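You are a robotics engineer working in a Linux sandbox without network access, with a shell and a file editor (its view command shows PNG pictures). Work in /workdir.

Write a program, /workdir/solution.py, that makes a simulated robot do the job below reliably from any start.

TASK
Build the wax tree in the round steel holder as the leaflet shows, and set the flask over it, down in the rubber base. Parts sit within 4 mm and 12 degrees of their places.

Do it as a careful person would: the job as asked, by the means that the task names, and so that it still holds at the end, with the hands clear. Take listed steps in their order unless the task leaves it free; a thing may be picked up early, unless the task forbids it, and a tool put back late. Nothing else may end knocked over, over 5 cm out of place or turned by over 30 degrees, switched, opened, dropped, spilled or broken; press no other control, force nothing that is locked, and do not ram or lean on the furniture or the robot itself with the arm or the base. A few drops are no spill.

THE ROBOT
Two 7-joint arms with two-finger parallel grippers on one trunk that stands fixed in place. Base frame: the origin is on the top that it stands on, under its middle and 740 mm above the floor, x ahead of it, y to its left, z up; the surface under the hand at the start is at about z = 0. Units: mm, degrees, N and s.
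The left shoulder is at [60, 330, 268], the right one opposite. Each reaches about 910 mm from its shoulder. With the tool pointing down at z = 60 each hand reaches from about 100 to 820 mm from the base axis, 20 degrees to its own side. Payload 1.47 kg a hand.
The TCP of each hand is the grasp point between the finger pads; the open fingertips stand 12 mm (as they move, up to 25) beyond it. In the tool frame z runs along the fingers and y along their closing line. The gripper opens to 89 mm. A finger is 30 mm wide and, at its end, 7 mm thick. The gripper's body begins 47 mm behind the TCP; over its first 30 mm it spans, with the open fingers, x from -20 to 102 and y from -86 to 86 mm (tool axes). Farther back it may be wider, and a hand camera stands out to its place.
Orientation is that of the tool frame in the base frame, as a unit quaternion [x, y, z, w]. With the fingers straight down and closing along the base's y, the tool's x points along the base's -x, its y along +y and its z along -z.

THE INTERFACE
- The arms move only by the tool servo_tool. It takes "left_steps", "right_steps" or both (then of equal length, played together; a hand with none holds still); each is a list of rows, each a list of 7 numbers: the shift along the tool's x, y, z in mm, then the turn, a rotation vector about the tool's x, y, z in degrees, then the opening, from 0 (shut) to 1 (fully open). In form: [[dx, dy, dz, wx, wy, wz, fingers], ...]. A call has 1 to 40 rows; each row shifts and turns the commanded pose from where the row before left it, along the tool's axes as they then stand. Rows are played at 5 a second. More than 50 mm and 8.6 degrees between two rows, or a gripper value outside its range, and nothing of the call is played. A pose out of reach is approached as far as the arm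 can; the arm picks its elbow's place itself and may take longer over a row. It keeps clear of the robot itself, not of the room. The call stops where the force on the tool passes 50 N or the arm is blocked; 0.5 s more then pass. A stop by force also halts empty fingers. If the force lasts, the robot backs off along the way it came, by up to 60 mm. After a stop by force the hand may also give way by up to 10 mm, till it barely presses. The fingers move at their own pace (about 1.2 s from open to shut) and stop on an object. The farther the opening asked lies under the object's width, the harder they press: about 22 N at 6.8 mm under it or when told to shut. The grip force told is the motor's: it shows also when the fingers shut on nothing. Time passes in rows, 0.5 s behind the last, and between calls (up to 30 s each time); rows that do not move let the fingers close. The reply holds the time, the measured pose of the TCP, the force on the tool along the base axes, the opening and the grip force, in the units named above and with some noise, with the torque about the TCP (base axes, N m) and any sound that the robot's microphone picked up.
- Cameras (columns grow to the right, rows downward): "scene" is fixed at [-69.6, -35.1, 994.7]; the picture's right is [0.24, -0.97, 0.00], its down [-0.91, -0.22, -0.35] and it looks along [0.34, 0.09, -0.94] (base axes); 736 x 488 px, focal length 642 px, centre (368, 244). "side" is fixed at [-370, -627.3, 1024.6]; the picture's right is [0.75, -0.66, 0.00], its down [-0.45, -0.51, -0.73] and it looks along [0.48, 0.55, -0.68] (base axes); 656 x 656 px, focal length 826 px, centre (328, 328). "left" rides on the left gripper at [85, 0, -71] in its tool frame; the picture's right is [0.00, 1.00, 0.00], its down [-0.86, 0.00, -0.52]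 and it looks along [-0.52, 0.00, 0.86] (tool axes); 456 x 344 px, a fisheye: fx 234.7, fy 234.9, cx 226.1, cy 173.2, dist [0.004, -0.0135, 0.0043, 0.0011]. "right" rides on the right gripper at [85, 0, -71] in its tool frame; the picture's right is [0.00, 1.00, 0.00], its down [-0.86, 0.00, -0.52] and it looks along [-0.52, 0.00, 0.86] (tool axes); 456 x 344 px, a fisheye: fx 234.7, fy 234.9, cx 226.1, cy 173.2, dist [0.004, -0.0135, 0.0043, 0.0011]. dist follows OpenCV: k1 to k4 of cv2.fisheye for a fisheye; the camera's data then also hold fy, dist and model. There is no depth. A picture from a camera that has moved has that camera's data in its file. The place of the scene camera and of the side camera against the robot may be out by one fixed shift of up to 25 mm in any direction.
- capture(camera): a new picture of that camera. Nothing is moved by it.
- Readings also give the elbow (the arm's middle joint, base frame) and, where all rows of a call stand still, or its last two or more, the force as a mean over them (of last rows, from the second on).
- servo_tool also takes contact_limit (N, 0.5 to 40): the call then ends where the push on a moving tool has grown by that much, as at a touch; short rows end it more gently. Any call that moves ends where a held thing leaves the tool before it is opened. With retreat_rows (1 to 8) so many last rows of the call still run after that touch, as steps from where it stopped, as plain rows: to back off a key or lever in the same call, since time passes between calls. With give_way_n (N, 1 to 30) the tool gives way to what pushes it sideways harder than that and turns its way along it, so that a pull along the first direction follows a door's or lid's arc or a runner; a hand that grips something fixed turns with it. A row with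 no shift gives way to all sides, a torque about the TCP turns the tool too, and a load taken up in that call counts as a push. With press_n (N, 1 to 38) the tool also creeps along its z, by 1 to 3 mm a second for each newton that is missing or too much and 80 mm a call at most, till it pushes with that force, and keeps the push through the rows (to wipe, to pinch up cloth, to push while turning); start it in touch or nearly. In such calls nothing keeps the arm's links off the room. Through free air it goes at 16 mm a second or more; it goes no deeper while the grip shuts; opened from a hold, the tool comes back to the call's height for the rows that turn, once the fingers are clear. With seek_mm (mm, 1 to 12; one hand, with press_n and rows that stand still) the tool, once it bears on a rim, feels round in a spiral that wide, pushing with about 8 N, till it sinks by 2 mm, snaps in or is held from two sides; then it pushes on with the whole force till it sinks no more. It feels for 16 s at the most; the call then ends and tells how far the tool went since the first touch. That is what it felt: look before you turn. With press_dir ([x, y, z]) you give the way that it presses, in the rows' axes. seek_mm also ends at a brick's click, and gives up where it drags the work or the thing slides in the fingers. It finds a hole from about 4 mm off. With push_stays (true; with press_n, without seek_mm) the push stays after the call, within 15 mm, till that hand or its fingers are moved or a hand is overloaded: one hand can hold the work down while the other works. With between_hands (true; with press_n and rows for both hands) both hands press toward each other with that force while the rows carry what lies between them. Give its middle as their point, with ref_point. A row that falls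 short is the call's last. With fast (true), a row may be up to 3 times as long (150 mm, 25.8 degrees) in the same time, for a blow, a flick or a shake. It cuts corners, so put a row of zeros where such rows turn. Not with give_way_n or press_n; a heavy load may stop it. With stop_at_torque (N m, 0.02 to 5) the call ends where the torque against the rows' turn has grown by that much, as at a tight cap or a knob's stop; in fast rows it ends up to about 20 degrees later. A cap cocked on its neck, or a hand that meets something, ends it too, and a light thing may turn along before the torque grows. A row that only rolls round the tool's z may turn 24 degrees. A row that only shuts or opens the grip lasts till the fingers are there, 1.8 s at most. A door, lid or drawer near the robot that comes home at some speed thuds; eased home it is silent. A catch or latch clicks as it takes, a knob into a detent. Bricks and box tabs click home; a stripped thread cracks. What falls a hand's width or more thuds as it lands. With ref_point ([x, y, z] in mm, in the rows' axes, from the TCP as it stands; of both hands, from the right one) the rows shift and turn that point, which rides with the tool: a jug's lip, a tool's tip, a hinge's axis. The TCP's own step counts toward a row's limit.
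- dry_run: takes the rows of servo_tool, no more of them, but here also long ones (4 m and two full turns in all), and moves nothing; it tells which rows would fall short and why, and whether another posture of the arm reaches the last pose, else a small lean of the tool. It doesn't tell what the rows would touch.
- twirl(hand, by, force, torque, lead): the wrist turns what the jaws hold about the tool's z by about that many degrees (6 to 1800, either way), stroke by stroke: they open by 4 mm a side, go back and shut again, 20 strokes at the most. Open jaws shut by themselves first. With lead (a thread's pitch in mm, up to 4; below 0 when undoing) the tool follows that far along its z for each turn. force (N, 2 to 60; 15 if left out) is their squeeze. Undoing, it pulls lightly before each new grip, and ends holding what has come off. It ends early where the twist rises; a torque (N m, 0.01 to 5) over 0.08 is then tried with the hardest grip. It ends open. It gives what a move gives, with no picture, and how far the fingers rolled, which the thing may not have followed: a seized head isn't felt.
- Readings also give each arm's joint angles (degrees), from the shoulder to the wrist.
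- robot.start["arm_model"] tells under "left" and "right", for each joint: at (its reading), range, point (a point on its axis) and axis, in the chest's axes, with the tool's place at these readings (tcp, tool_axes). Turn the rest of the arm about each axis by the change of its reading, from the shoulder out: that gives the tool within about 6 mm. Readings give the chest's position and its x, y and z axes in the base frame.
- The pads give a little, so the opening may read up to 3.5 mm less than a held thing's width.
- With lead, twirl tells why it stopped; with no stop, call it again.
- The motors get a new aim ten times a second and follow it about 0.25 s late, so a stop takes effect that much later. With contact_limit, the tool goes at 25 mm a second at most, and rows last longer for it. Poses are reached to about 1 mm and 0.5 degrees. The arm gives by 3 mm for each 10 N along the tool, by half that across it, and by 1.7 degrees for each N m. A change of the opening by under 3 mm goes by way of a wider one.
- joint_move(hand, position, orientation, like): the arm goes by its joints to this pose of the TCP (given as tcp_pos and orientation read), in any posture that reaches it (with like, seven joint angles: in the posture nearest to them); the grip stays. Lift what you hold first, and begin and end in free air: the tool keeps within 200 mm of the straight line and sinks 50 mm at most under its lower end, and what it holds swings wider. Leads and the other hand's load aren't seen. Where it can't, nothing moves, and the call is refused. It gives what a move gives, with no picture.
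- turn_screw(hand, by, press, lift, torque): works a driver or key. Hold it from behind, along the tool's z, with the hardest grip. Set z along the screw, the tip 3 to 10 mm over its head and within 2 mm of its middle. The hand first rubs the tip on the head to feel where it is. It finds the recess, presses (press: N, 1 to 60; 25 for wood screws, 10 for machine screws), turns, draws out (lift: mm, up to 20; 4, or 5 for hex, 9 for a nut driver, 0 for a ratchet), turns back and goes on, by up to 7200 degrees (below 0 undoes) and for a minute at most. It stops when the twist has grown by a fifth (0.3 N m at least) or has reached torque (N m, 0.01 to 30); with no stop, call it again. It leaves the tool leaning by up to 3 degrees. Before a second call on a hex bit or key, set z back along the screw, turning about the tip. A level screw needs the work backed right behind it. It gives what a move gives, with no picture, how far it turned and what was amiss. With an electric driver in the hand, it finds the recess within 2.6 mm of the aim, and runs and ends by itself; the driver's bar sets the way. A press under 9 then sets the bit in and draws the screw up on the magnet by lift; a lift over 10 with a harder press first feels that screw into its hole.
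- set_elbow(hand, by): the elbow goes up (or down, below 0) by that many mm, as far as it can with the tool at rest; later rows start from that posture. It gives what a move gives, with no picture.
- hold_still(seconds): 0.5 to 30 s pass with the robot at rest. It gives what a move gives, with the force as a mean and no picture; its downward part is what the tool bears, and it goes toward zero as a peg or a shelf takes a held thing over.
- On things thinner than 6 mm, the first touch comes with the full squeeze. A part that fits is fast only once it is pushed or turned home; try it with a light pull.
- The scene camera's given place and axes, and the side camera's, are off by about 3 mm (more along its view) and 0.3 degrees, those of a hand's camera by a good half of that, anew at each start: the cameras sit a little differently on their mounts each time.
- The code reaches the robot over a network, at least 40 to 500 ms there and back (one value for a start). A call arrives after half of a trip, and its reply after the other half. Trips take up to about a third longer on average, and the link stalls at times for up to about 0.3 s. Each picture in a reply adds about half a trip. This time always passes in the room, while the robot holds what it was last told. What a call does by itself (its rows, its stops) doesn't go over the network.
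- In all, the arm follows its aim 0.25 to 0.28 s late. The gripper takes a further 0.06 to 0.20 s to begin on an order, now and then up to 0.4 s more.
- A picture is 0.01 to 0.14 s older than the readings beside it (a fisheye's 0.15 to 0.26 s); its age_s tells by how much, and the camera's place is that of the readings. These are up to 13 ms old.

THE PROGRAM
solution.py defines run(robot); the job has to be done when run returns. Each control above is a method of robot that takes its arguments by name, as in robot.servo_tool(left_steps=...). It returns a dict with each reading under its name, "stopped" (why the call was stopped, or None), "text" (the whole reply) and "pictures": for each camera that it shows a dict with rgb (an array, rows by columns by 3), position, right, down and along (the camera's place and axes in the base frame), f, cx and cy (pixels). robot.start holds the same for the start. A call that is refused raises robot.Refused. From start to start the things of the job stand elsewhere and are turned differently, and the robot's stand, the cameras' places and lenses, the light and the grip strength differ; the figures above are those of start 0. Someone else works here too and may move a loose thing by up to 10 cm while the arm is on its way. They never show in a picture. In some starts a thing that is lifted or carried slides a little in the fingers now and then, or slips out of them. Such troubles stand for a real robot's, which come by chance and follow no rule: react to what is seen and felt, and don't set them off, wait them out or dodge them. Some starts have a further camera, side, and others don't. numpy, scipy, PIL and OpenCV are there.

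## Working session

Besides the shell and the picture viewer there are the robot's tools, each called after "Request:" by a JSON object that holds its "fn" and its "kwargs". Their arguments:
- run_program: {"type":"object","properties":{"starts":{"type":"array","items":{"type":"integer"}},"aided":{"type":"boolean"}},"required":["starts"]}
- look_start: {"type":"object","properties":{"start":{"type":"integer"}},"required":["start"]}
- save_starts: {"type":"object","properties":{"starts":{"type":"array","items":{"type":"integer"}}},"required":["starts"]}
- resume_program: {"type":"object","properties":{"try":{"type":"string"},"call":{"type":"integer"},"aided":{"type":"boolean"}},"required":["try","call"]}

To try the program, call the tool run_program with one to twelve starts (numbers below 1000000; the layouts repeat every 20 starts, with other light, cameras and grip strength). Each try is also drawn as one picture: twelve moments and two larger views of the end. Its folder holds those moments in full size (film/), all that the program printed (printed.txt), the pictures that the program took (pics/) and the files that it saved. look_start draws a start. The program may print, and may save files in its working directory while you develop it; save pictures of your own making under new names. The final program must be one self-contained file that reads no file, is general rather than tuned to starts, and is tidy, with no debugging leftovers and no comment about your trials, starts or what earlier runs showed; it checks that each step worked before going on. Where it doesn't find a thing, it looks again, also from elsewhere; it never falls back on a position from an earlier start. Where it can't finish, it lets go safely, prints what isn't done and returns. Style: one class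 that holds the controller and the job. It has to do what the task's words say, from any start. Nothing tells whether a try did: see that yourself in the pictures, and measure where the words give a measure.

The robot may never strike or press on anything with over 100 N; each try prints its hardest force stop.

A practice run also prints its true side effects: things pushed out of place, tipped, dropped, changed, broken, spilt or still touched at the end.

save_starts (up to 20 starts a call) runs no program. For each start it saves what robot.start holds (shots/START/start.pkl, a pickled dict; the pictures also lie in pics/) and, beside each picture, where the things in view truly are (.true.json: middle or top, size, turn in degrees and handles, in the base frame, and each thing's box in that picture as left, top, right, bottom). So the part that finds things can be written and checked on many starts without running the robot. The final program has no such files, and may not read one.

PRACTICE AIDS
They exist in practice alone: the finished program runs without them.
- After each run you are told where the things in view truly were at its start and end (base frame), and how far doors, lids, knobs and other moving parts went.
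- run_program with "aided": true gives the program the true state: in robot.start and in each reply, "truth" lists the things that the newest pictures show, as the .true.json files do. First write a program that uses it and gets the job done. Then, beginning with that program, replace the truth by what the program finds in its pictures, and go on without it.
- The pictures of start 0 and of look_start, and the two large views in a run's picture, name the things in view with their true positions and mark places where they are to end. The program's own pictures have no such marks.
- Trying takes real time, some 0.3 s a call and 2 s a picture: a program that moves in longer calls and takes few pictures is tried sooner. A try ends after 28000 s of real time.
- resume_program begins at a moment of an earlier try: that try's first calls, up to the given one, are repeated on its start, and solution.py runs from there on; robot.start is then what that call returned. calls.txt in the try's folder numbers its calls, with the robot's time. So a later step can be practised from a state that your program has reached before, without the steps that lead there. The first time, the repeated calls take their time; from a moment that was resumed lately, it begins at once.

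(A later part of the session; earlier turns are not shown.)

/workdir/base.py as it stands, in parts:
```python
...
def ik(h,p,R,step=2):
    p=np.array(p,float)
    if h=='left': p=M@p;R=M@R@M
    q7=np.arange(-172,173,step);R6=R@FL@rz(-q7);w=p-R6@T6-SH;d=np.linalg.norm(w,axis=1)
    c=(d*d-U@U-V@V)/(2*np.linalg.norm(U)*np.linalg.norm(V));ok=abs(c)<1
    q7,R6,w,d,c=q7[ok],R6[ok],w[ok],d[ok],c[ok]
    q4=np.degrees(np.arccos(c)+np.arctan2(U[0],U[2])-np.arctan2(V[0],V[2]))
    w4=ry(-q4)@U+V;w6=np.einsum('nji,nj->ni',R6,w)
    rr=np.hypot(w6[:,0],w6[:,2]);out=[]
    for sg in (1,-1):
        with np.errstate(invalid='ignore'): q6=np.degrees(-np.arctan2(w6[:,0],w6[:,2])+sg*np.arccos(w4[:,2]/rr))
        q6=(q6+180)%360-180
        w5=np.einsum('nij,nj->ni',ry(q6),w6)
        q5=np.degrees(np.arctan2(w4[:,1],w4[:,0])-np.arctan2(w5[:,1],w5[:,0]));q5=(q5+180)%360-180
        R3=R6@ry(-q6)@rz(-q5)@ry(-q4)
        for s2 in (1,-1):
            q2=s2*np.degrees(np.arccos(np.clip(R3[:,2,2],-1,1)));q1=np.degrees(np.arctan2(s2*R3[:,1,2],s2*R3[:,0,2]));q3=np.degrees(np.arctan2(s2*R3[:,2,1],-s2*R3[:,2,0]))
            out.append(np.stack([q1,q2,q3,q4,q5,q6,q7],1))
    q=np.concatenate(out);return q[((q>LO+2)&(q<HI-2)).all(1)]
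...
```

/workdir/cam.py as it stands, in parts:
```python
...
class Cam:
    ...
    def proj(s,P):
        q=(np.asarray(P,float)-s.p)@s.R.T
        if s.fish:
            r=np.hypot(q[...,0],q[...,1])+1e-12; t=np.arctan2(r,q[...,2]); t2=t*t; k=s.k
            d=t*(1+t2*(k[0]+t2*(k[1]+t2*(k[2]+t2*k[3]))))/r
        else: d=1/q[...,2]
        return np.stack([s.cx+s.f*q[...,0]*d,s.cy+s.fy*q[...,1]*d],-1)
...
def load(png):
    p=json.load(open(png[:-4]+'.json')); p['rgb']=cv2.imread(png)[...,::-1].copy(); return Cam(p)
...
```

```bash
cd /workdir; cut -c1-240 runs/007_start0/printed.txt | head -72; ls runs/007_start0/pics/*.png
```

```text
PULL
JM r 180.5 [337.5 -69.7 109.2] e [ 0.7  0.  -0.4] [-0.2  0.1 -0.2] F [0.1, -0.2, 0.4] w 25.3 0.1 
 r 182.6 [337.5 -69.7 109.2] e [ 0.6 -0.2 -0.4] [-0.1  0.1 -0.2] F [-0.1, -0.4, -0.7] w 27.2 0.1 
 r 184.5 [337.5 -69.7  78.2] e [-0.3 -0.4 -0.1] [-0.2  0.1 -0.2] F [-0.7, 0.2, -1.4] w 27.2 0.0 
 r 185.9 [337.5 -69.7  69.2] e [-0.6 -0.2  0.2] [-0.2  0.1 -0.2] F [-1.3, -0.1, -0.2] w 27.2 0.2 
 r 187.7 [337.5 -69.7  69.2] e [-0.5 -0.2  0.3] [-0.2  0.1 -0.2] F [0.2, -0.7, 0.5] w 13.9 21.4 
 r 189.2 [337.5 -69.7  70.6] e [0.5 0.  0.8] [-0.2  0.1 -0.2] F [0.2, -0.3, 0.0] w 13.9 21.0 
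 r 190.6 [337.5 -69.7  72.2] e [0.3 0.9 0.1] [-0.2  0.1 -0.2] F [-0.6, 0.0, -0.4] w 13.9 21.6 
 r 192.0 [337.5 -69.7  73.6] e [0.3 0.8 0.6] [-0.2  0.1 -0.2] F [0.5, -0.2, 0.1] w 13.9 22.2 
 r 193.4 [337.5 -69.7  75.2] e [-0.1  0.7  0.2] [-0.2  0.1 -0.2] F [0.6, -0.4, -0.2] w 13.9 21.6 
 r 194.8 [337.5 -69.7  76.6] e [-1.   0.4  0.5] [-0.2  0.1 -0.2] F [-0.3, 0.3, -0.3] w 13.9 21.9 
 r 196.2 [337.5 -69.7  78.2] e [0.1 0.9 0.2] [-0.2  0.1 -0.2] F [0.0, 0.3, -0.1] w 13.9 22.1 
 r 197.6 [337.5 -69.7  79.6] e [-0.4  0.5  0.3] [-0.1  0.1 -0.2] F [-0.7, -0.7, 0.5] w 13.9 21.8 
 r 199.0 [337.5 -69.7  81.2] e [-0.3  0.3 -0.2] [-0.2  0.1 -0.2] F [0.1, 0.3, -0.1] w 13.9 22.0 
    [('short wax tr', [338.0, -69.0, 26.0], -148.0, 0), ('wax runner', [462.0, -31.0, 9.0], 81.0, 0), ('long wax tru', [255.0, -149.0, 23.0], -2.0, 0), ('wax runner', [339.0, -67.0, 53.0], 130.0, 2)]
    [('rubber sprue', [338.0, -70.0, 14.0], -162.0, 0)]
 r 200.9 [337.5 -69.7  81.2] e [-0.3  0.3 -0.4] [-0.1  0.1 -0. ] F [0.2, -0.7, 0.1] w 13.9 22.2 
 r 202.2 [337.5 -69.7  79.6] e [-0.4  0.3  0. ] [-0.2  0.1 -0. ] F [-0.3, -0.3, -0.5] w 13.9 21.3 
 r 203.7 [337.5 -69.7  78.2] e [-0.3  0.4  0.2] [-0.2  0.1 -0. ] F [0.5, -0.3, -0.6] w 13.9 21.7 
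 r 205.2 [337.5 -69.7  76.6] e [-0.1  0.7  0.5] [-0.1  0.1 -0. ] F [0.1, 0.1, -0.1] w 13.9 22.3 
 r 206.6 [337.5 -69.7  75.2] e [-0.4  0.5 -0.5] [-0.2  0.1 -0. ] F [0.0, -0.2, 0.5] w 13.9 21.7 
 r 208.0 [337.5 -69.7  73.6] e [-0.1  0.3  0.4] [-0.1  0.1 -0. ] F [1.3, -0.3, 1.2] w 13.9 21.6 
 r 209.4 [337.5 -69.7  72.2] e [ 0.1 -0.4  0. ] [-0.1  0.1 -0. ] F [0.3, -0.5, -0.4] w 13.9 21.5 
 r 210.8 [337.5 -69.7  70.6] e [ 0.1 -0.6 -0.7] [-0.2  0.1 -0. ] F [0.1, 0.4, -0.6] w 13.9 21.7 
 r 212.2 [337.5 -69.7  69.2] e [ 0.3 -0.3  0.2] [-0.2  0.1 -0. ] F [-0.9, 0.1, 1.9] w 13.9 22.4 
 r 213.7 [337.5 -69.7  67.6] e [ 0.5 -0.1  1.5] [-0.2  0.1 -0. ] F [-1.1, 0.1, 4.2] w 13.9 21.6 
 r 215.1 [337.5 -69.7  66.2] e [ 1.1 -0.1  2.8] [-0.2  0.1 -0. ] F [-0.5, -1.1, 7.5] w 13.9 22.0 
 r 216.4 [337.5 -69.7  64.6] e [1.1 0.  4.2] [-0.1  0.1 -0. ] F [-1.2, -2.0, 8.6] w 13.9 22.0 
 r 217.8 [337.5 -69.7  63.2] e [1.8 0.9 5.6] [-0.1 -0.1 -0. ] F [-1.2, -1.9, 12.7] w 13.9 21.8 
 r 220.1 [337.5 -69.7  63.2] e [1.7 0.8 5.9] [-0.2  0.1 -0. ] F [0.2, -0.6, 0.1] w 23.0 0.1 
 r 221.4 [337.5 -69.7 123.2] e [ 0.  -1.1  0.1] [ 0.  0. -0.] F [0.6, 0.4, -0.7] w 23.0 0.1 
    [('short wax tr', [338.0, -69.0, 26.0], -149.0, 0), ('wax runner', [341.0, -68.0, 41.0], 126.0, 0)]
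SIGNET
JM r 224.1 [ 260.8 -221.3  100.2] e [-0.3  0.5  0.3] [-0.1  0.1 -0.1] F [0.4, -0.4, 0.2] w 23.0 0.1 
 r 225.9 [ 260.8 -221.3  100.2] e [-0.1  0.6  0.3] [-0.1  0.1 -0.1] F [-0.8, 0.1, 0.0] w 31.2 0.0 
 r 228.4 [ 260.8 -221.3   39.1] e [ 0.1  0.4 -0.1] [-0.1  0.3 -0. ] F [0.4, 0.3, 0.5] w 31.2 0.1 
 r 229.9 [ 260.8 -221.3   30.2] e [ 0.6  0.7 -0.3] [-0.1  0.1 -0.1] F [0.1, -0.1, 0.6] w 31.2 0.1 
 r 231.7 [ 260.8 -221.3   30.2] e [ 0.2  0.5 -0.2] [-0.1  0.1 -0.1] F [-0.3, -0.9, 1.0] w 22.7 21.9 
 r 233.3 [ 260.8 -221.3  100.2] e [-0.6  1.   0.5] [-0.1  0.3 -0. ] F [0.2, -0.1, -0.1] w 22.7 22.2 
    [('green signet', [258.0, -214.0, 74.0], 19.0, 85)]
REFUSED it found no way there; nothing moved
[  6.  -34.1  -1.9 172.2  35.5  54.4  54.3] [-62.7, -342.7, 538.3]
    []
 r 237.3 [ 320.3 -121.7   75.1] e [1.7 0.7 0.8] [ 0.  -0.   0.1] F [-0.5, 0.0, -0.1] w 22.7 22.3 
 r 238.4 [ 318.5 -122.4   74.3] e [1.3 0.2 1.6] [-0.  -0.1  0. ] F [-0.8, 0.4, -0.7] w 22.7 21.3 
    [('green signet', [318.0, -116.0, 49.0], 19.0, 85)]
 r 240.6 [ 318.5 -122.4   72.8] e [ 1.5 -0.3  0.5] [-0.  -0.1 -0. ] F [0.0, -0.5, -0.2] w 22.7 21.7 
 r 242.1 [ 318.5 -122.4   71.3] e [1.4 0.1 0.4] [-0.  -0.1 -0. ] F [0.6, -0.7, 0.4] w 22.7 21.8 
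 r 243.5 [ 318.5 -122.4   69.8] e [ 1.1 -0.   0.7] [-0.  -0.1 -0. ] F [-0.1, -0.3, 0.7] w 22.7 21.6 
 r 245.0 [ 318.5 -122.4   68.3] e [ 1.2 -0.2  0.7] [-0.  -0.1 -0. ] F [-0.4, 0.3, 0.2] w 22.7 21.7 
 r 246.4 [ 318.5 -122.4   66.8] e [ 1.2 -0.   0.3] [-0.  -0.1 -0. ] F [0.3, 0.6, 0.9] w 22.7 21.5 
 r 247.8 [ 318.5 -122.4   65.3] e [1.1 0.1 0.6] [-0.  -0.1 -0. ] F [-0.4, 0.2, 0.1] w 22.7 22.0 
 r 249.2 [ 318.5 -122.4   63.8] e [ 0.1 -0.3  0.6] [-0.  -0.1 -0. ] F [0.0, 0.5, 0.0] w 22.7 21.6 
 r 250.6 [ 318.5 -122.4   62.3] e [ 0.3 -0.4  0.4] [-0.  -0.1 -0. ] F [0.3, -0.2, 0.1] w 22.7 21.5 
 r 252.0 [ 318.5 -122.4   60.8] e [ 0.2 -0.5  1. ] [-0.  -0.1 -0. ] F [-0.9, -0.3, 0.3] w 22.7 22.1 
 r 253.4 [ 318.5 -122.4   59.3] e [-0.1  0.7  0.4] [-0.  -0.1 -0. ] F [0.6, 0.7, 0.0] w 22.7 22.0 
    [('green signet', [316.0, -116.0, 33.0], 19.0, 85)]
 r 255.4 [ 318.5 -122.4   59.3] e [-0.1  0.7  0.3] [-0.  -0.1 -0. ] F [0.0, 0.0, 0.8] w 29.1 0.1 
 r 256.8 [ 318.5 -122.4  109.3] e [-0.5 -2.  -0.3] [-0.  -0.2 -0.1] F [-0.3, -0.4, 0.4] w 29.1 0.0 
    []
TWIST
JM r 259.3 [328.5 -97.3 140. ] e [0.6 0.1 0.4] [-0.  -0.1  0.1] F [-0.1, -0.2, 0.1] w 29.1 0.0 
 r 261.3 [328.5 -97.3 140. ] e [ 0.5 -0.1  0.2] [0.  0.  0.1] F [0.4, -0.4, -0.5] w 16.0 0.1 
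 r 263.3 [328.5 -97.3 103. ] e [0.5 0.8 0.9] [0.  0.  0.1] F [-0.5, -0.3, 0.2] w 16.0 0.1 
 r 264.3 [328.1 -98.1 102.1] e [-0.1  1.   0.4] [0.  0.  0.1] F [-0.4, -0.1, -0.1] w 16.0 0.1 
 r 265.9 [328.1 -98.1  89.1] e [-0.8  0.4 -0.5] [0.  0.  0.1] F [-0.7, 0.4, -0.3] w 16.0 0.0 
 r 267.8 [328.1 -98.1  89.1] e [-0.8  0.4 -0.4] [0.  0.  0.1] F [0.5, 0.0, 0.1] w 0.0 18.3 
 r 269.2 [328.1 -98.1  90.6] e [-0.5  0.5  0.3] [0.  0.  0.1] F [-0.7, -0.6, -0.2] w 0.0 17.5 
 r 270.7 [328.1 -98.1  92.1] e [0.5 0.7 0.8] [0.  0.  0.1] F [0.3, 0.9, -0.7] w 0.0 18.2 
 r 272.1 [328.1 -98.1  93.6] e [ 0.5 -0.3 -0.1] [0.  0.  0.1] F [-0.3, 0.2, -0.8] w 0.0 18.4 
 r 273.5 [328.1 -98.1  95.1] e [ 0.6 -0.2 -0.5] [0.  0.  0.1] F [0.4, 1.3, -1.0] w 0.0 18.2 
 r 274.9 [328.1 -98.1  96.6] e [ 0.5 -0.2  0.2] [0.  0.  0.1] F [-0.4, 0.4, 0.0] w 0.0 18.0 
runs/007_start0/pics/144_right.png
runs/007_start0/pics/148_right.png
runs/007_start0/pics/161_right.png
runs/007_start0/pics/162_right.png
runs/007_start0/pics/180_right.png
runs/007_start0/pics/184_right.png
runs/007_start0/pics/189_right.png
runs/007_start0/pics/191_right.png
runs/007_start0/pics/195_right.png
runs/007_start0/pics/196_side.png
runs/007_start0/pics/208_right.png
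runs/007_start0/pics/211_right.png
runs/007_start0/pics/214_right.png
runs/007_start0/pics/229_right.png
runs/007_start0/pics/231_right.png
runs/007_start0/pics/247_right.png
```

```bash
cd /workdir; cat ov.py kin0.py; python - <<'E'
import pickle,numpy as np
np.set_printoptions(precision=0,suppress=True,linewidth=200)
for s in range(20):
    S=pickle.load(open(f'shots/{s}/start.pkl','rb'))
    print(s,*(np.array(S[h+k]) for h in('left','right') for k in('_tcp_pos','_joint angles')),np.array(S['left_elbow']),S['chest position'],list(S['pictures'])[-1])
print({k:(v if k!='rgb' else v.shape) for k,v in S['pictures']['left'].items()})
E
```

```text
from kin0 import *
import sys
# spheres in the zero pose, relative to the shoulder, y towards the arm's own side (outward)
def caps(link,a,b,r,n=3): return [(link,np.array(a)+(np.array(b)-np.array(a))*t,r) for t in np.linspace(0,1,n)]
S=caps(0,(0,0,-240),(0,0,0),52,5)
S+=caps(1,(0,-95,0),(0,-95,110),48,2)+caps(1,(0,0,130),(0,0,180),48,2)
S+=caps(2,(52.5,0,293),(0,0,200),48,3)
S+=caps(3,(52.5,90,293),(-25,90,293),46,2)+caps(3,(-25,50,370),(-25,0,420),45,2)
S+=caps(4,(-25,0,470),(-25,0,480),44,1)+caps(4,(-25,65,560),(-25,75,635),33,2)
S+=caps(5,(-25,0,635),(-101,-15,620),45,2)+caps(5,(-30,-45,635),(-101,0,710),42,2)
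def spheres(d,h,q=None):
    m=d['arm_model'][h]; sg=1 if h=='left' else -1
    F0=frames(m,np.zeros(7));F=frames(m,d[h+'_joint angles'] if q is None else q);out=[]
    for l,p,r in S:
        P=np.array([60+p[0],sg*(330+p[1]),268+p[2]])
        loc=F0[l][0].T@(P-F0[l][1]); out.append((F[l][0]@loc+F[l][1],r,l))
    return out
if __name__=='__main__':
  ims=[]
  for a in sys.argv[1:]:
    s,n=a.split(':')
    d=pickle.load(open(f'shots/{s}/start.pkl','rb'));c=Cam(d['pictures'][n]);im=c.rgb[...,::-1].copy()
    for h in ('left','right'):
        for P,r,l in spheres(d,h):
            z=(P-c.p)@c.R[2]
            if z<100: continue
            u=c.proj(P); cv2.circle(im,tuple(int(v) for v in u),int(r*c.f/z),[(0,0,255),(0,200,0),(255,0,0),(255,0,255),(0,200,200),(200,200,0)][l],1,cv2.LINE_AA)
    o=np.zeros((656,736,3),np.uint8);o[:im.shape[0],:im.shape[1]]=im;ims.append(o)
  cv2.imwrite('v/l.png',np.vstack([np.hstack(ims[i:i+2]) for i in range(0,len(ims),2)]))
import numpy as np, pickle, cv2
from cam import *
from scipy.spatial.transform import Rotation as Rot
def frames(m,q,chest=np.array([0,0,268.])):
    R=np.eye(3);t=chest.copy();out=[]
    for i in range(7):
        a=np.array(m['axis'][i]);a/=np.linalg.norm(a);p=np.array(m['point'][i])
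        Ri=Rot.from_rotvec(a*np.radians(q[i]-m['at'][i])).as_matrix()
        t=t+R@(p-Ri@p);R=R@Ri;out.append((R.copy(),t.copy()))
    return out
if __name__=='__main__':
  np.set_printoptions(precision=2,suppress=True)
  for s in (0,12):
    d=pickle.load(open(f'shots/{s}/start.pkl','rb'))
    for h in ('left','right'):
        m=d['arm_model'][h];F=frames(m,np.zeros(7))
        print(h)
        for i,(R,t) in enumerate(F): print(R@np.array(m['point'][i])+t,R@np.array(m['axis'][i]))
        print(R@np.array(m['tcp'])+t,R@np.array(m['tool_axes']).T)
  for s in range(20):
    d=pickle.load(open(f'shots/{s}/start.pkl','rb'))
    print(s,[np.array(d[h+'_tcp_pos'])-np.array(d['arm_model'][h]['tcp'])-[0,0,268] for h in ('left','right')], d['right_joint angles'])
0 [378. 102. 308.] [  44.  -17.   -8.  121.   -2.   76. -142.] [ 372. -276.  345.] [  73.  -47.  -40.  125.  -28.   94. -139.] [ 35. 361. 562.] [-0.0, 0.2, 268.0] side
1 [374. 115. 340.] [  45.  -19.   -8.  118.   -3.   81. -143.] [ 416. -202.  285.] [  80.  -32.  -48.  126.  -24.   78. -138.] [ 31. 368. 560.] [0.2, 0.1, 268.1] side
2 [458.  68. 277.] [  29.   -0.    4.  109.    0.   71. -147.] [ 436. -364.  256.] [  69.  -43.  -58.  129.  -36.   80. -153.] [103. 301. 561.] [-0.1, -0.0, 268.1] side
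3 [445. 126. 268.] [  40.   -8.  -12.  119.   -2.   69. -151.] [ 433. -291.  266.] [  69.  -35.  -51.  129.  -27.   76. -150.] [ 76. 329. 562.] [-0.2, 0.1, 268.0] side
4 [387.  57. 310.] [  36.  -10.    4.  114.    1.   76. -141.] [ 445. -300.  249.] [  73.  -35.  -57.  129.  -30.   74. -150.] [ 56. 330. 568.] [0.0, -0.0, 268.0] side
5 [389.  42. 319.] [  40.   -8.    1.  111.    0.   77. -139.] [ 372. -276.  326.] [  71.  -47.  -40.  128.  -28.   91. -140.] [ 65. 321. 566.] [-0.0, 0.2, 268.1] side
6 [453.  95. 272.] [  28.   -4.    3.  114.    0.   70. -149.] [ 423. -187.  256.] [  81.  -28.  -51.  128.  -23.   72. -139.] [ 89. 313. 563.] [-0.1, -0.0, 268.1] side
7 [433. 163. 297.] [  40.  -14.  -14.  120.   -4.   74. -153.] [ 376. -111.  305.] [  52.  -19.  -15.  123.   -5.   76. -141.] [ 50. 354. 564.] [0.1, 0.1, 268.1] side
8 [455. 267. 251.] [  35.  -16.  -24.  128.   -7.   67. -165.] [383. -81. 305.] [  45.  -14.   -7.  119.   -2.   75. -141.] [ 43. 367. 563.] [-0.2, -0.1, 268.0] side
9 [432. 165. 274.] [  39.  -14.  -14.  124.   -4.   70. -153.] [ 414. -208.  294.] [  80.  -34.  -48.  125.  -25.   80. -138.] [ 51. 353. 567.] [-0.0, -0.2, 268.0] side
10 [392. 246. 339.] [  72.  -38.  -40.  122.  -24.   89. -142.] [455. -86. 241.] [  28.   -2.    4.  116.    0.   65. -148.] [ 44. 483. 523.] [-0.1, -0.0, 267.9] side
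11 [431. 315. 274.] [  42.  -25.  -34.  129.  -14.   73. -165.] [ 367. -136.  305.] [  56.  -24.  -20.  126.   -8.   77. -140.] [ 16. 410. 552.] [0.1, 0.1, 268.1] side
12 [470. 397. 345.] [-78. -25.  55. 110.  21.  86. 152.] [460. -55. 272.] [  29.    2.    5.  108.   -0.   71. -145.] [ 83. 226. 545.] [0.0, 0.1, 268.0] side
13 [430. 171. 236.] [  39.  -13.  -14.  129.   -4.   64. -154.] [ 457. -186.  247.] [  98.  -31.  -67.  123.  -30.   73. -136.] [ 56. 351. 563.] [-0.0, -0.1, 268.0] side
14 [368. 132. 343.] [  40.  -22.   -6.  120.   -2.   82. -145.] [ 404. -227.  287.] [  78.  -38.  -47.  129.  -27.   80. -138.] [ 18. 374. 559.] [-0.1, -0.2, 268.0] side
15 [397. 238. 329.] [  36.  -26.  -16.  124.   -7.   81. -158.] [381. -89. 323.] [  46.  -15.   -8.  117.   -2.   78. -141.] [ -1. 390. 554.] [0.0, 0.2, 267.8] side
16 [440. 142. 293.] [  40.  -11.  -13.  118.   -2.   73. -152.] [ 370. -128.  322.] [  63.  -24.  -24.  122.  -10.   80. -138.] [ 64. 343. 565.] [-0.0, 0.0, 268.2] side
17 [379. 266. 310.] [  17.  -30.   -4.  131.   -2.   79. -166.] [384. -78. 284.] [  43.  -13.   -4.  122.   -1.   72. -141.] [-36. 367. 547.] [0.1, 0.2, 268.0] side
18 [365. 141. 307.] [  37.  -24.   -4.  127.   -2.   77. -147.] [ 432. -165.  269.] [  83.  -23.  -51.  124.  -18.   72. -140.] [  7. 372. 560.] [-0.1, 0.0, 267.8] side
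19 [405. 224. 290.] [  37.  -24.  -17.  129.   -7.   74. -156.] [ 438. -148.  277.] [  83.  -19.  -51.  120.  -15.   72. -142.] [ 10. 387. 558.] [-0.0, 0.0, 268.0] side
{'position': array([321., 224., 362.]), 'right': array([-0.,  1.,  0.]), 'down': array([1., 0., 1.]), 'along': array([ 1.,  0., -1.]), 'f': 234.7, 'cx': 226.1, 'cy': 173.2, 'fy': 234.9, 'dist': array([ 0., -0.,  0.,  0.]), 'model': 'fisheye', 'age_s': 0.233, 'rgb': (344, 456, 3)}
```

```bash
cd /workdir; python - <<'E'
import cv2,numpy as np,glob
fs=sorted(glob.glob('runs/005_start0/pics/*_right.png'))[1:6]+['runs/007_start0/pics/%d_right.png'%k for k in (144,148,161,180,184,189,247)]
ims=[cv2.imread(f) for f in fs]
cv2.imwrite('v/l.png',np.vstack([np.hstack(ims[i:i+4]) for i in range(0,12,4)]))
E
```

```text
(no output)
```

View /workdir/v/l.png

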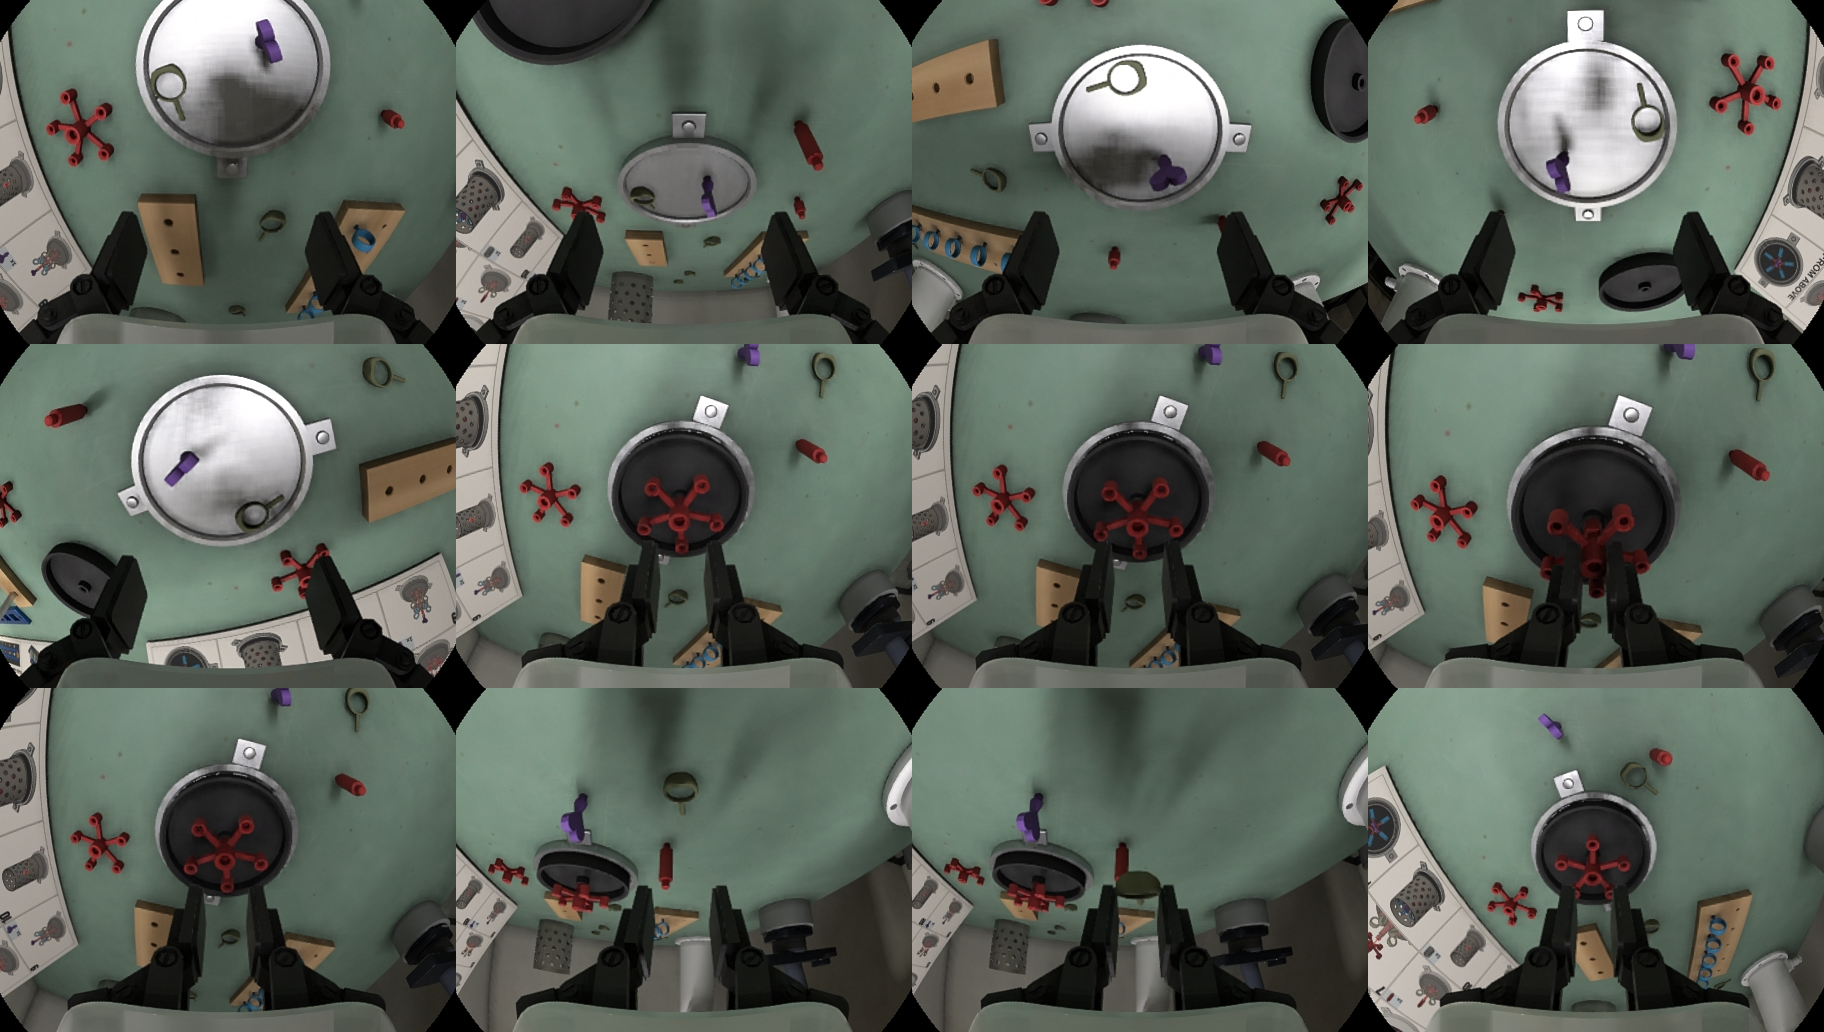

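```bash
mkdir -p /workdir/src; cd /workdir/src; cat > 1_geometry.py <<'E'
"""Builds the wax tree in the steel holder and sets the flask over it.

Lengths are in mm, angles in degrees, poses are 4 x 4 matrices in the base frame.
"""
import itertools
import time
from types import SimpleNamespace

import cv2
import numpy as np
from scipy.ndimage import gaussian_filter1d
from scipy.spatial import cKDTree
from scipy.spatial.transform import Rotation

# ---------------------------------------------------------------- geometry

X, Y, Z = np.eye(3)
DOWN = np.diag([-1.0, 1, -1])
norm, inv = np.linalg.norm, np.linalg.inv


def axis_turn(i, j, degrees):
    a = np.radians(degrees)
    R = np.zeros(np.shape(a) + (3, 3))
    R[..., 3 - i - j, 3 - i - j] = 1
    R[..., i, i] = R[..., j, j] = np.cos(a)
    R[..., j, i], R[..., i, j] = np.sin(a), -np.sin(a)
    return R


def rx(degrees):
    return axis_turn(1, 2, degrees)


def ry(degrees):
    return axis_turn(2, 0, degrees)


def rz(degrees):
    return axis_turn(0, 1, degrees)


def turn(vector):
    return Rotation.from_rotvec(vector, degrees=True).as_matrix()


def turn_vector(R):
    return Rotation.from_matrix(R).as_rotvec(degrees=True)


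def pose(R=np.eye(3), p=(0, 0, 0)):
    T = np.zeros(np.shape(R)[:-2] + (4, 4))
    T[..., :3, :3], T[..., :3, 3], T[..., 3, 3] = R, p, 1
    return T


def shifted(T, by):
    return pose(T[:3, :3], T[:3, 3] + by)


def apply(T, points):
    return np.asarray(points, float) @ T[:3, :3].T + T[:3, 3]


def wrap(degrees, period=360):
    return (degrees + period / 2) % period - period / 2


def heading(vector):
    return np.degrees(np.arctan2(vector[1], vector[0]))


def angle(a, b):
    return np.degrees(np.arccos(np.clip(a @ b / norm(a) / norm(b), -1, 1)))


def tool_axes(yaw, tilt=0):
    """Fingers down, the camera looking towards yaw; a tilt swings the fingers that way."""
    return rz(yaw) @ ry(-tilt) @ DOWN


# ---------------------------------------------------------------- the arms

HANDS = ("left", "right")
OTHER = {"left": "right", "right": "left"}
MIRROR = {"left": np.diag([1.0, -1, 1]), "right": np.eye(3)}
SHOULDER, UPPER_ARM = np.array([60, -330, 268.0]), np.array([52.5, 0, 293])
FOREARM, WRIST = np.array([-77.5, 0, 342.5]), np.array([-76, 0, 246.8])
FLANGE = np.diag([-1.0, -1, 1])
LOW = np.array([-175, -116, -175, -3, -175, -95, -175])
HIGH = np.array([175, 118, 175, 181, 175, 178, 175])
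# Balls that cover the right arm: link, centre in the link's frame, radius. Link 6 is the hand.
BALLS = np.array([
    (0, 0, 0, -235, 60), (0, 0, 0, -175, 52), (0, 0, 0, -115, 52), (0, 0, 0, -60, 52),
    (0, 0, 0, 0, 54), (1, 0, 95, 0, 48), (1, 0, 95, 55, 48), (1, 0, 80, 110, 48),
    (1, 0, 0, 130, 48), (1, 0, 0, 180, 48), (2, 26, 0, 240, 48), (2, 52, 0, 293, 48),
    (3, 0, -90, 0, 46), (3, -77, -90, 0, 46), (3, -77, -50, 77, 45), (3, -77, 0, 127, 45),
    (4, 0, 0, -165, 44), (4, 0, -30, -120, 40), (4, 0, -65, -70, 34), (4, 0, -75, 0, 36),
    (5, 0, 0, 0, 45), (5, -5, 45, 0, 42), (5, -76, 15, -15, 46), (5, -76, 0, 35, 44),
    (5, -76, 0, 80, 42), (6, -10, 0, -115, 52), (6, 0, 35, -65, 38), (6, 0, -35, -65, 38),
    (6, 0, 0, -5, 32), (6, 50, 0, -105, 18), (6, 88, 0, -76, 22)], float)
LINK, RADIUS = BALLS[:, 0].astype(int), BALLS[:, 4]


def forward(hand, q):
    """The tool poses and the centres of the covering balls for rows of joint angles."""
    q = np.atleast_2d(q)
    R, frames = np.eye(3), []
    for k, about in enumerate((rz, ry, rz, ry, rz, ry, rz)):
        R = R @ about(q[:, k])
        frames.append(R)
    frames[6] = R @ FLANGE
    shoulder = np.tile(SHOULDER, (len(q), 1))
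    elbow = shoulder + frames[2] @ UPPER_ARM
    wrist = elbow + frames[3] @ FOREARM
    tcp = wrist + frames[5] @ WRIST
    origins = np.array([shoulder, shoulder, shoulder, elbow, wrist, wrist, tcp])
    centres = np.einsum("bnij,bj->nbi", np.array(frames)[LINK], BALLS[:, 1:4])
    M = MIRROR[hand]
    return pose(M @ frames[6] @ M, tcp @ M), (centres + origins[LINK].swapaxes(0, 1)) @ M


def inverse(hand, T, spare=4):
    """All postures for a tool pose, in steps of the last joint, that keep off the joint limits."""
    M = MIRROR[hand]
    q7 = np.arange(-171.0, 172, 1.5)
    R6 = M @ T[:3, :3] @ M @ FLANGE @ rz(-q7)
    reach = M @ T[:3, 3] - R6 @ WRIST - SHOULDER
    a, b = norm(UPPER_ARM), norm(FOREARM)
    bend = ((reach ** 2).sum(1) - a * a - b * b) / (2 * a * b)
    ok = abs(bend) < 0.985
    q7, R6, reach = q7[ok], R6[ok], reach[ok]
    q4 = np.degrees(np.arccos(bend[ok])) + angle(UPPER_ARM, FOREARM)
    w4, w6 = ry(-q4) @ UPPER_ARM + FOREARM, np.einsum("nji,nj->ni", R6, reach)
    with np.errstate(invalid="ignore"):
        spread = np.arccos(w4[:, 2] / np.hypot(w6[:, 0], w6[:, 2]))
    found = []
    for wrist_side, shoulder_side in itertools.product((1, -1), repeat=2):
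        q6 = wrap(np.degrees(wrist_side * spread - np.arctan2(w6[:, 0], w6[:, 2])))
        q5 = wrap(heading(w4.T) - heading(np.einsum("nij,nj->in", ry(q6), w6)))
        R3 = R6 @ ry(-q6) @ rz(-q5) @ ry(-q4)
        q1 = heading(shoulder_side * R3[:, :2, 2].T)
        q2 = shoulder_side * np.degrees(np.arccos(np.clip(R3[:, 2, 2], -1, 1)))
        q3 = heading(shoulder_side * (R3[:, 2, :2] * [-1, 1]).T)
        found.append(np.stack([q1, q2, q3, q4, q5, q6, q7], 1))
    q = np.concatenate(found)
    return q[((q > LOW + spare) & (q < HIGH - spare)).all(1)]


def finger_reach(opening):
    """How far the fingertips stand beyond the TCP."""
    return np.interp(opening, [0, 8, 22, 44.6, 66.6, 89], [24.8, 25.4, 25.3, 23.6, 19.7, 12.2])


def hand_boxes(opening):
    """Boxes (lowest and highest corner, tool frame) that cover the hand; the first four are fingers."""
    h, t = opening / 2, finger_reach(opening)
    side = np.array([[(-15, h, t - 40), (15, h + 7, t)],
                     [(-8.5, h + 7, t - 40), (8.5, h + 13.5, t - 9.5)],
                     [(-14, h + 1, -50), (14, h + 20, t - 40)],
                     [(-9, h + 13, -88), (9, 56 + 0.7 * h, t - 55)]])
    mirrored = np.sort(side * [1, -1, 1], axis=1)
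    body = np.array([[(-24, -52, -85), (29, 52, -46)], [(-38, -52, -165), (38, 52, -85)],
                     [(-57, -19, -145), (-30, 19, -82)], [(29, -7, -130), (78, 7, -80)],
                     [(70, -13, -95), (107, 13, -58)]])
    return np.concatenate([side[:2], mirrored[:2], side[2:], mirrored[2:], body])


def corners(boxes):
    picks = np.array(list(itertools.product((0, 1), repeat=3)))
    return np.asarray(boxes, float)[..., picks, [0, 1, 2]]


def box_gaps(boxes, points):
    """For each box the distance to the nearest point, below 0 where one lies inside."""
    if not len(points):
        return np.full(len(boxes), 99.0)
    d = np.maximum(boxes[:, None, 0] - points, points - boxes[:, None, 1])
    return (norm(np.maximum(d, 0), axis=2) + np.minimum(d.max(2), 0)).min(1)


E
cat > /workdir/t_kin.py <<'E'
exec(open('/workdir/src/1_geometry.py').read())
import pickle,sys
from cam import Cam
np.set_printoptions(precision=1,suppress=True,linewidth=200)
ims=[]
for a in sys.argv[1:]:
    s,n=a.split(':')
    d=pickle.load(open(f'/workdir/shots/{s}/start.pkl','rb'));c=Cam(d['pictures'][n]);im=c.rgb[...,::-1].copy()
    for h in HANDS:
        T,C=forward(h,d[h+'_joint angles']);t=time.time();Q=inverse(h,T[0]);print(T[0,:3,3]-d[h+'_tcp_pos'],len(Q),abs(Q-d[h+'_joint angles']).max(1).min(),abs(forward(h,Q)[0]-T).max(),time.time()-t)
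        for P,r,l in zip(C[0],RADIUS,LINK):
            z=(P-c.p)@c.R[2]
            if z<100: continue
            u=c.proj(P); cv2.circle(im,tuple(int(v) for v in u),int(r*c.f/z),[(0,0,255),(0,200,0),(255,0,0),(255,0,255),(0,200,200),(200,200,0),(0,128,255)][l],1,cv2.LINE_AA)
    o=np.zeros((656,736,3),np.uint8);o[:im.shape[0],:im.shape[1]]=im;ims.append(o)
cv2.imwrite('/workdir/v/l.png',np.vstack([np.hstack(ims[i:i+2]) for i in range(0,len(ims),2)]))
E
cd /workdir; python t_kin.py 3:side 3:scene 12:side 8:scene
```

```text
[-0.3 -0.  -0.4] 206 5.764512963884741 6.252776074688882e-13 0.00733637809753418
[ 0.2 -0.3  0.5] 272 0.47236839925305674 5.115907697472721e-13 0.007341623306274414
[-0.3 -0.  -0.4] 206 5.764512963884741 6.252776074688882e-13 0.006437778472900391
[ 0.2 -0.3  0.5] 272 0.47236839925305674 5.115907697472721e-13 0.00644683837890625
[ 0.   0.1 -0. ] 183 1.1309030283613453 5.684341886080801e-13 0.005815029144287109
[-0.1 -0.8 -0.5] 180 4.698874028446793 7.958078640513122e-13 0.005545377731323242
[0.5 0.1 0.4] 251 0.8019678271334669 5.115907697472721e-13 0.006471395492553711
[ 0.3  0.  -0.1] 212 0.5105500932372777 4.689582056016661e-13 0.0059239864349365234
```

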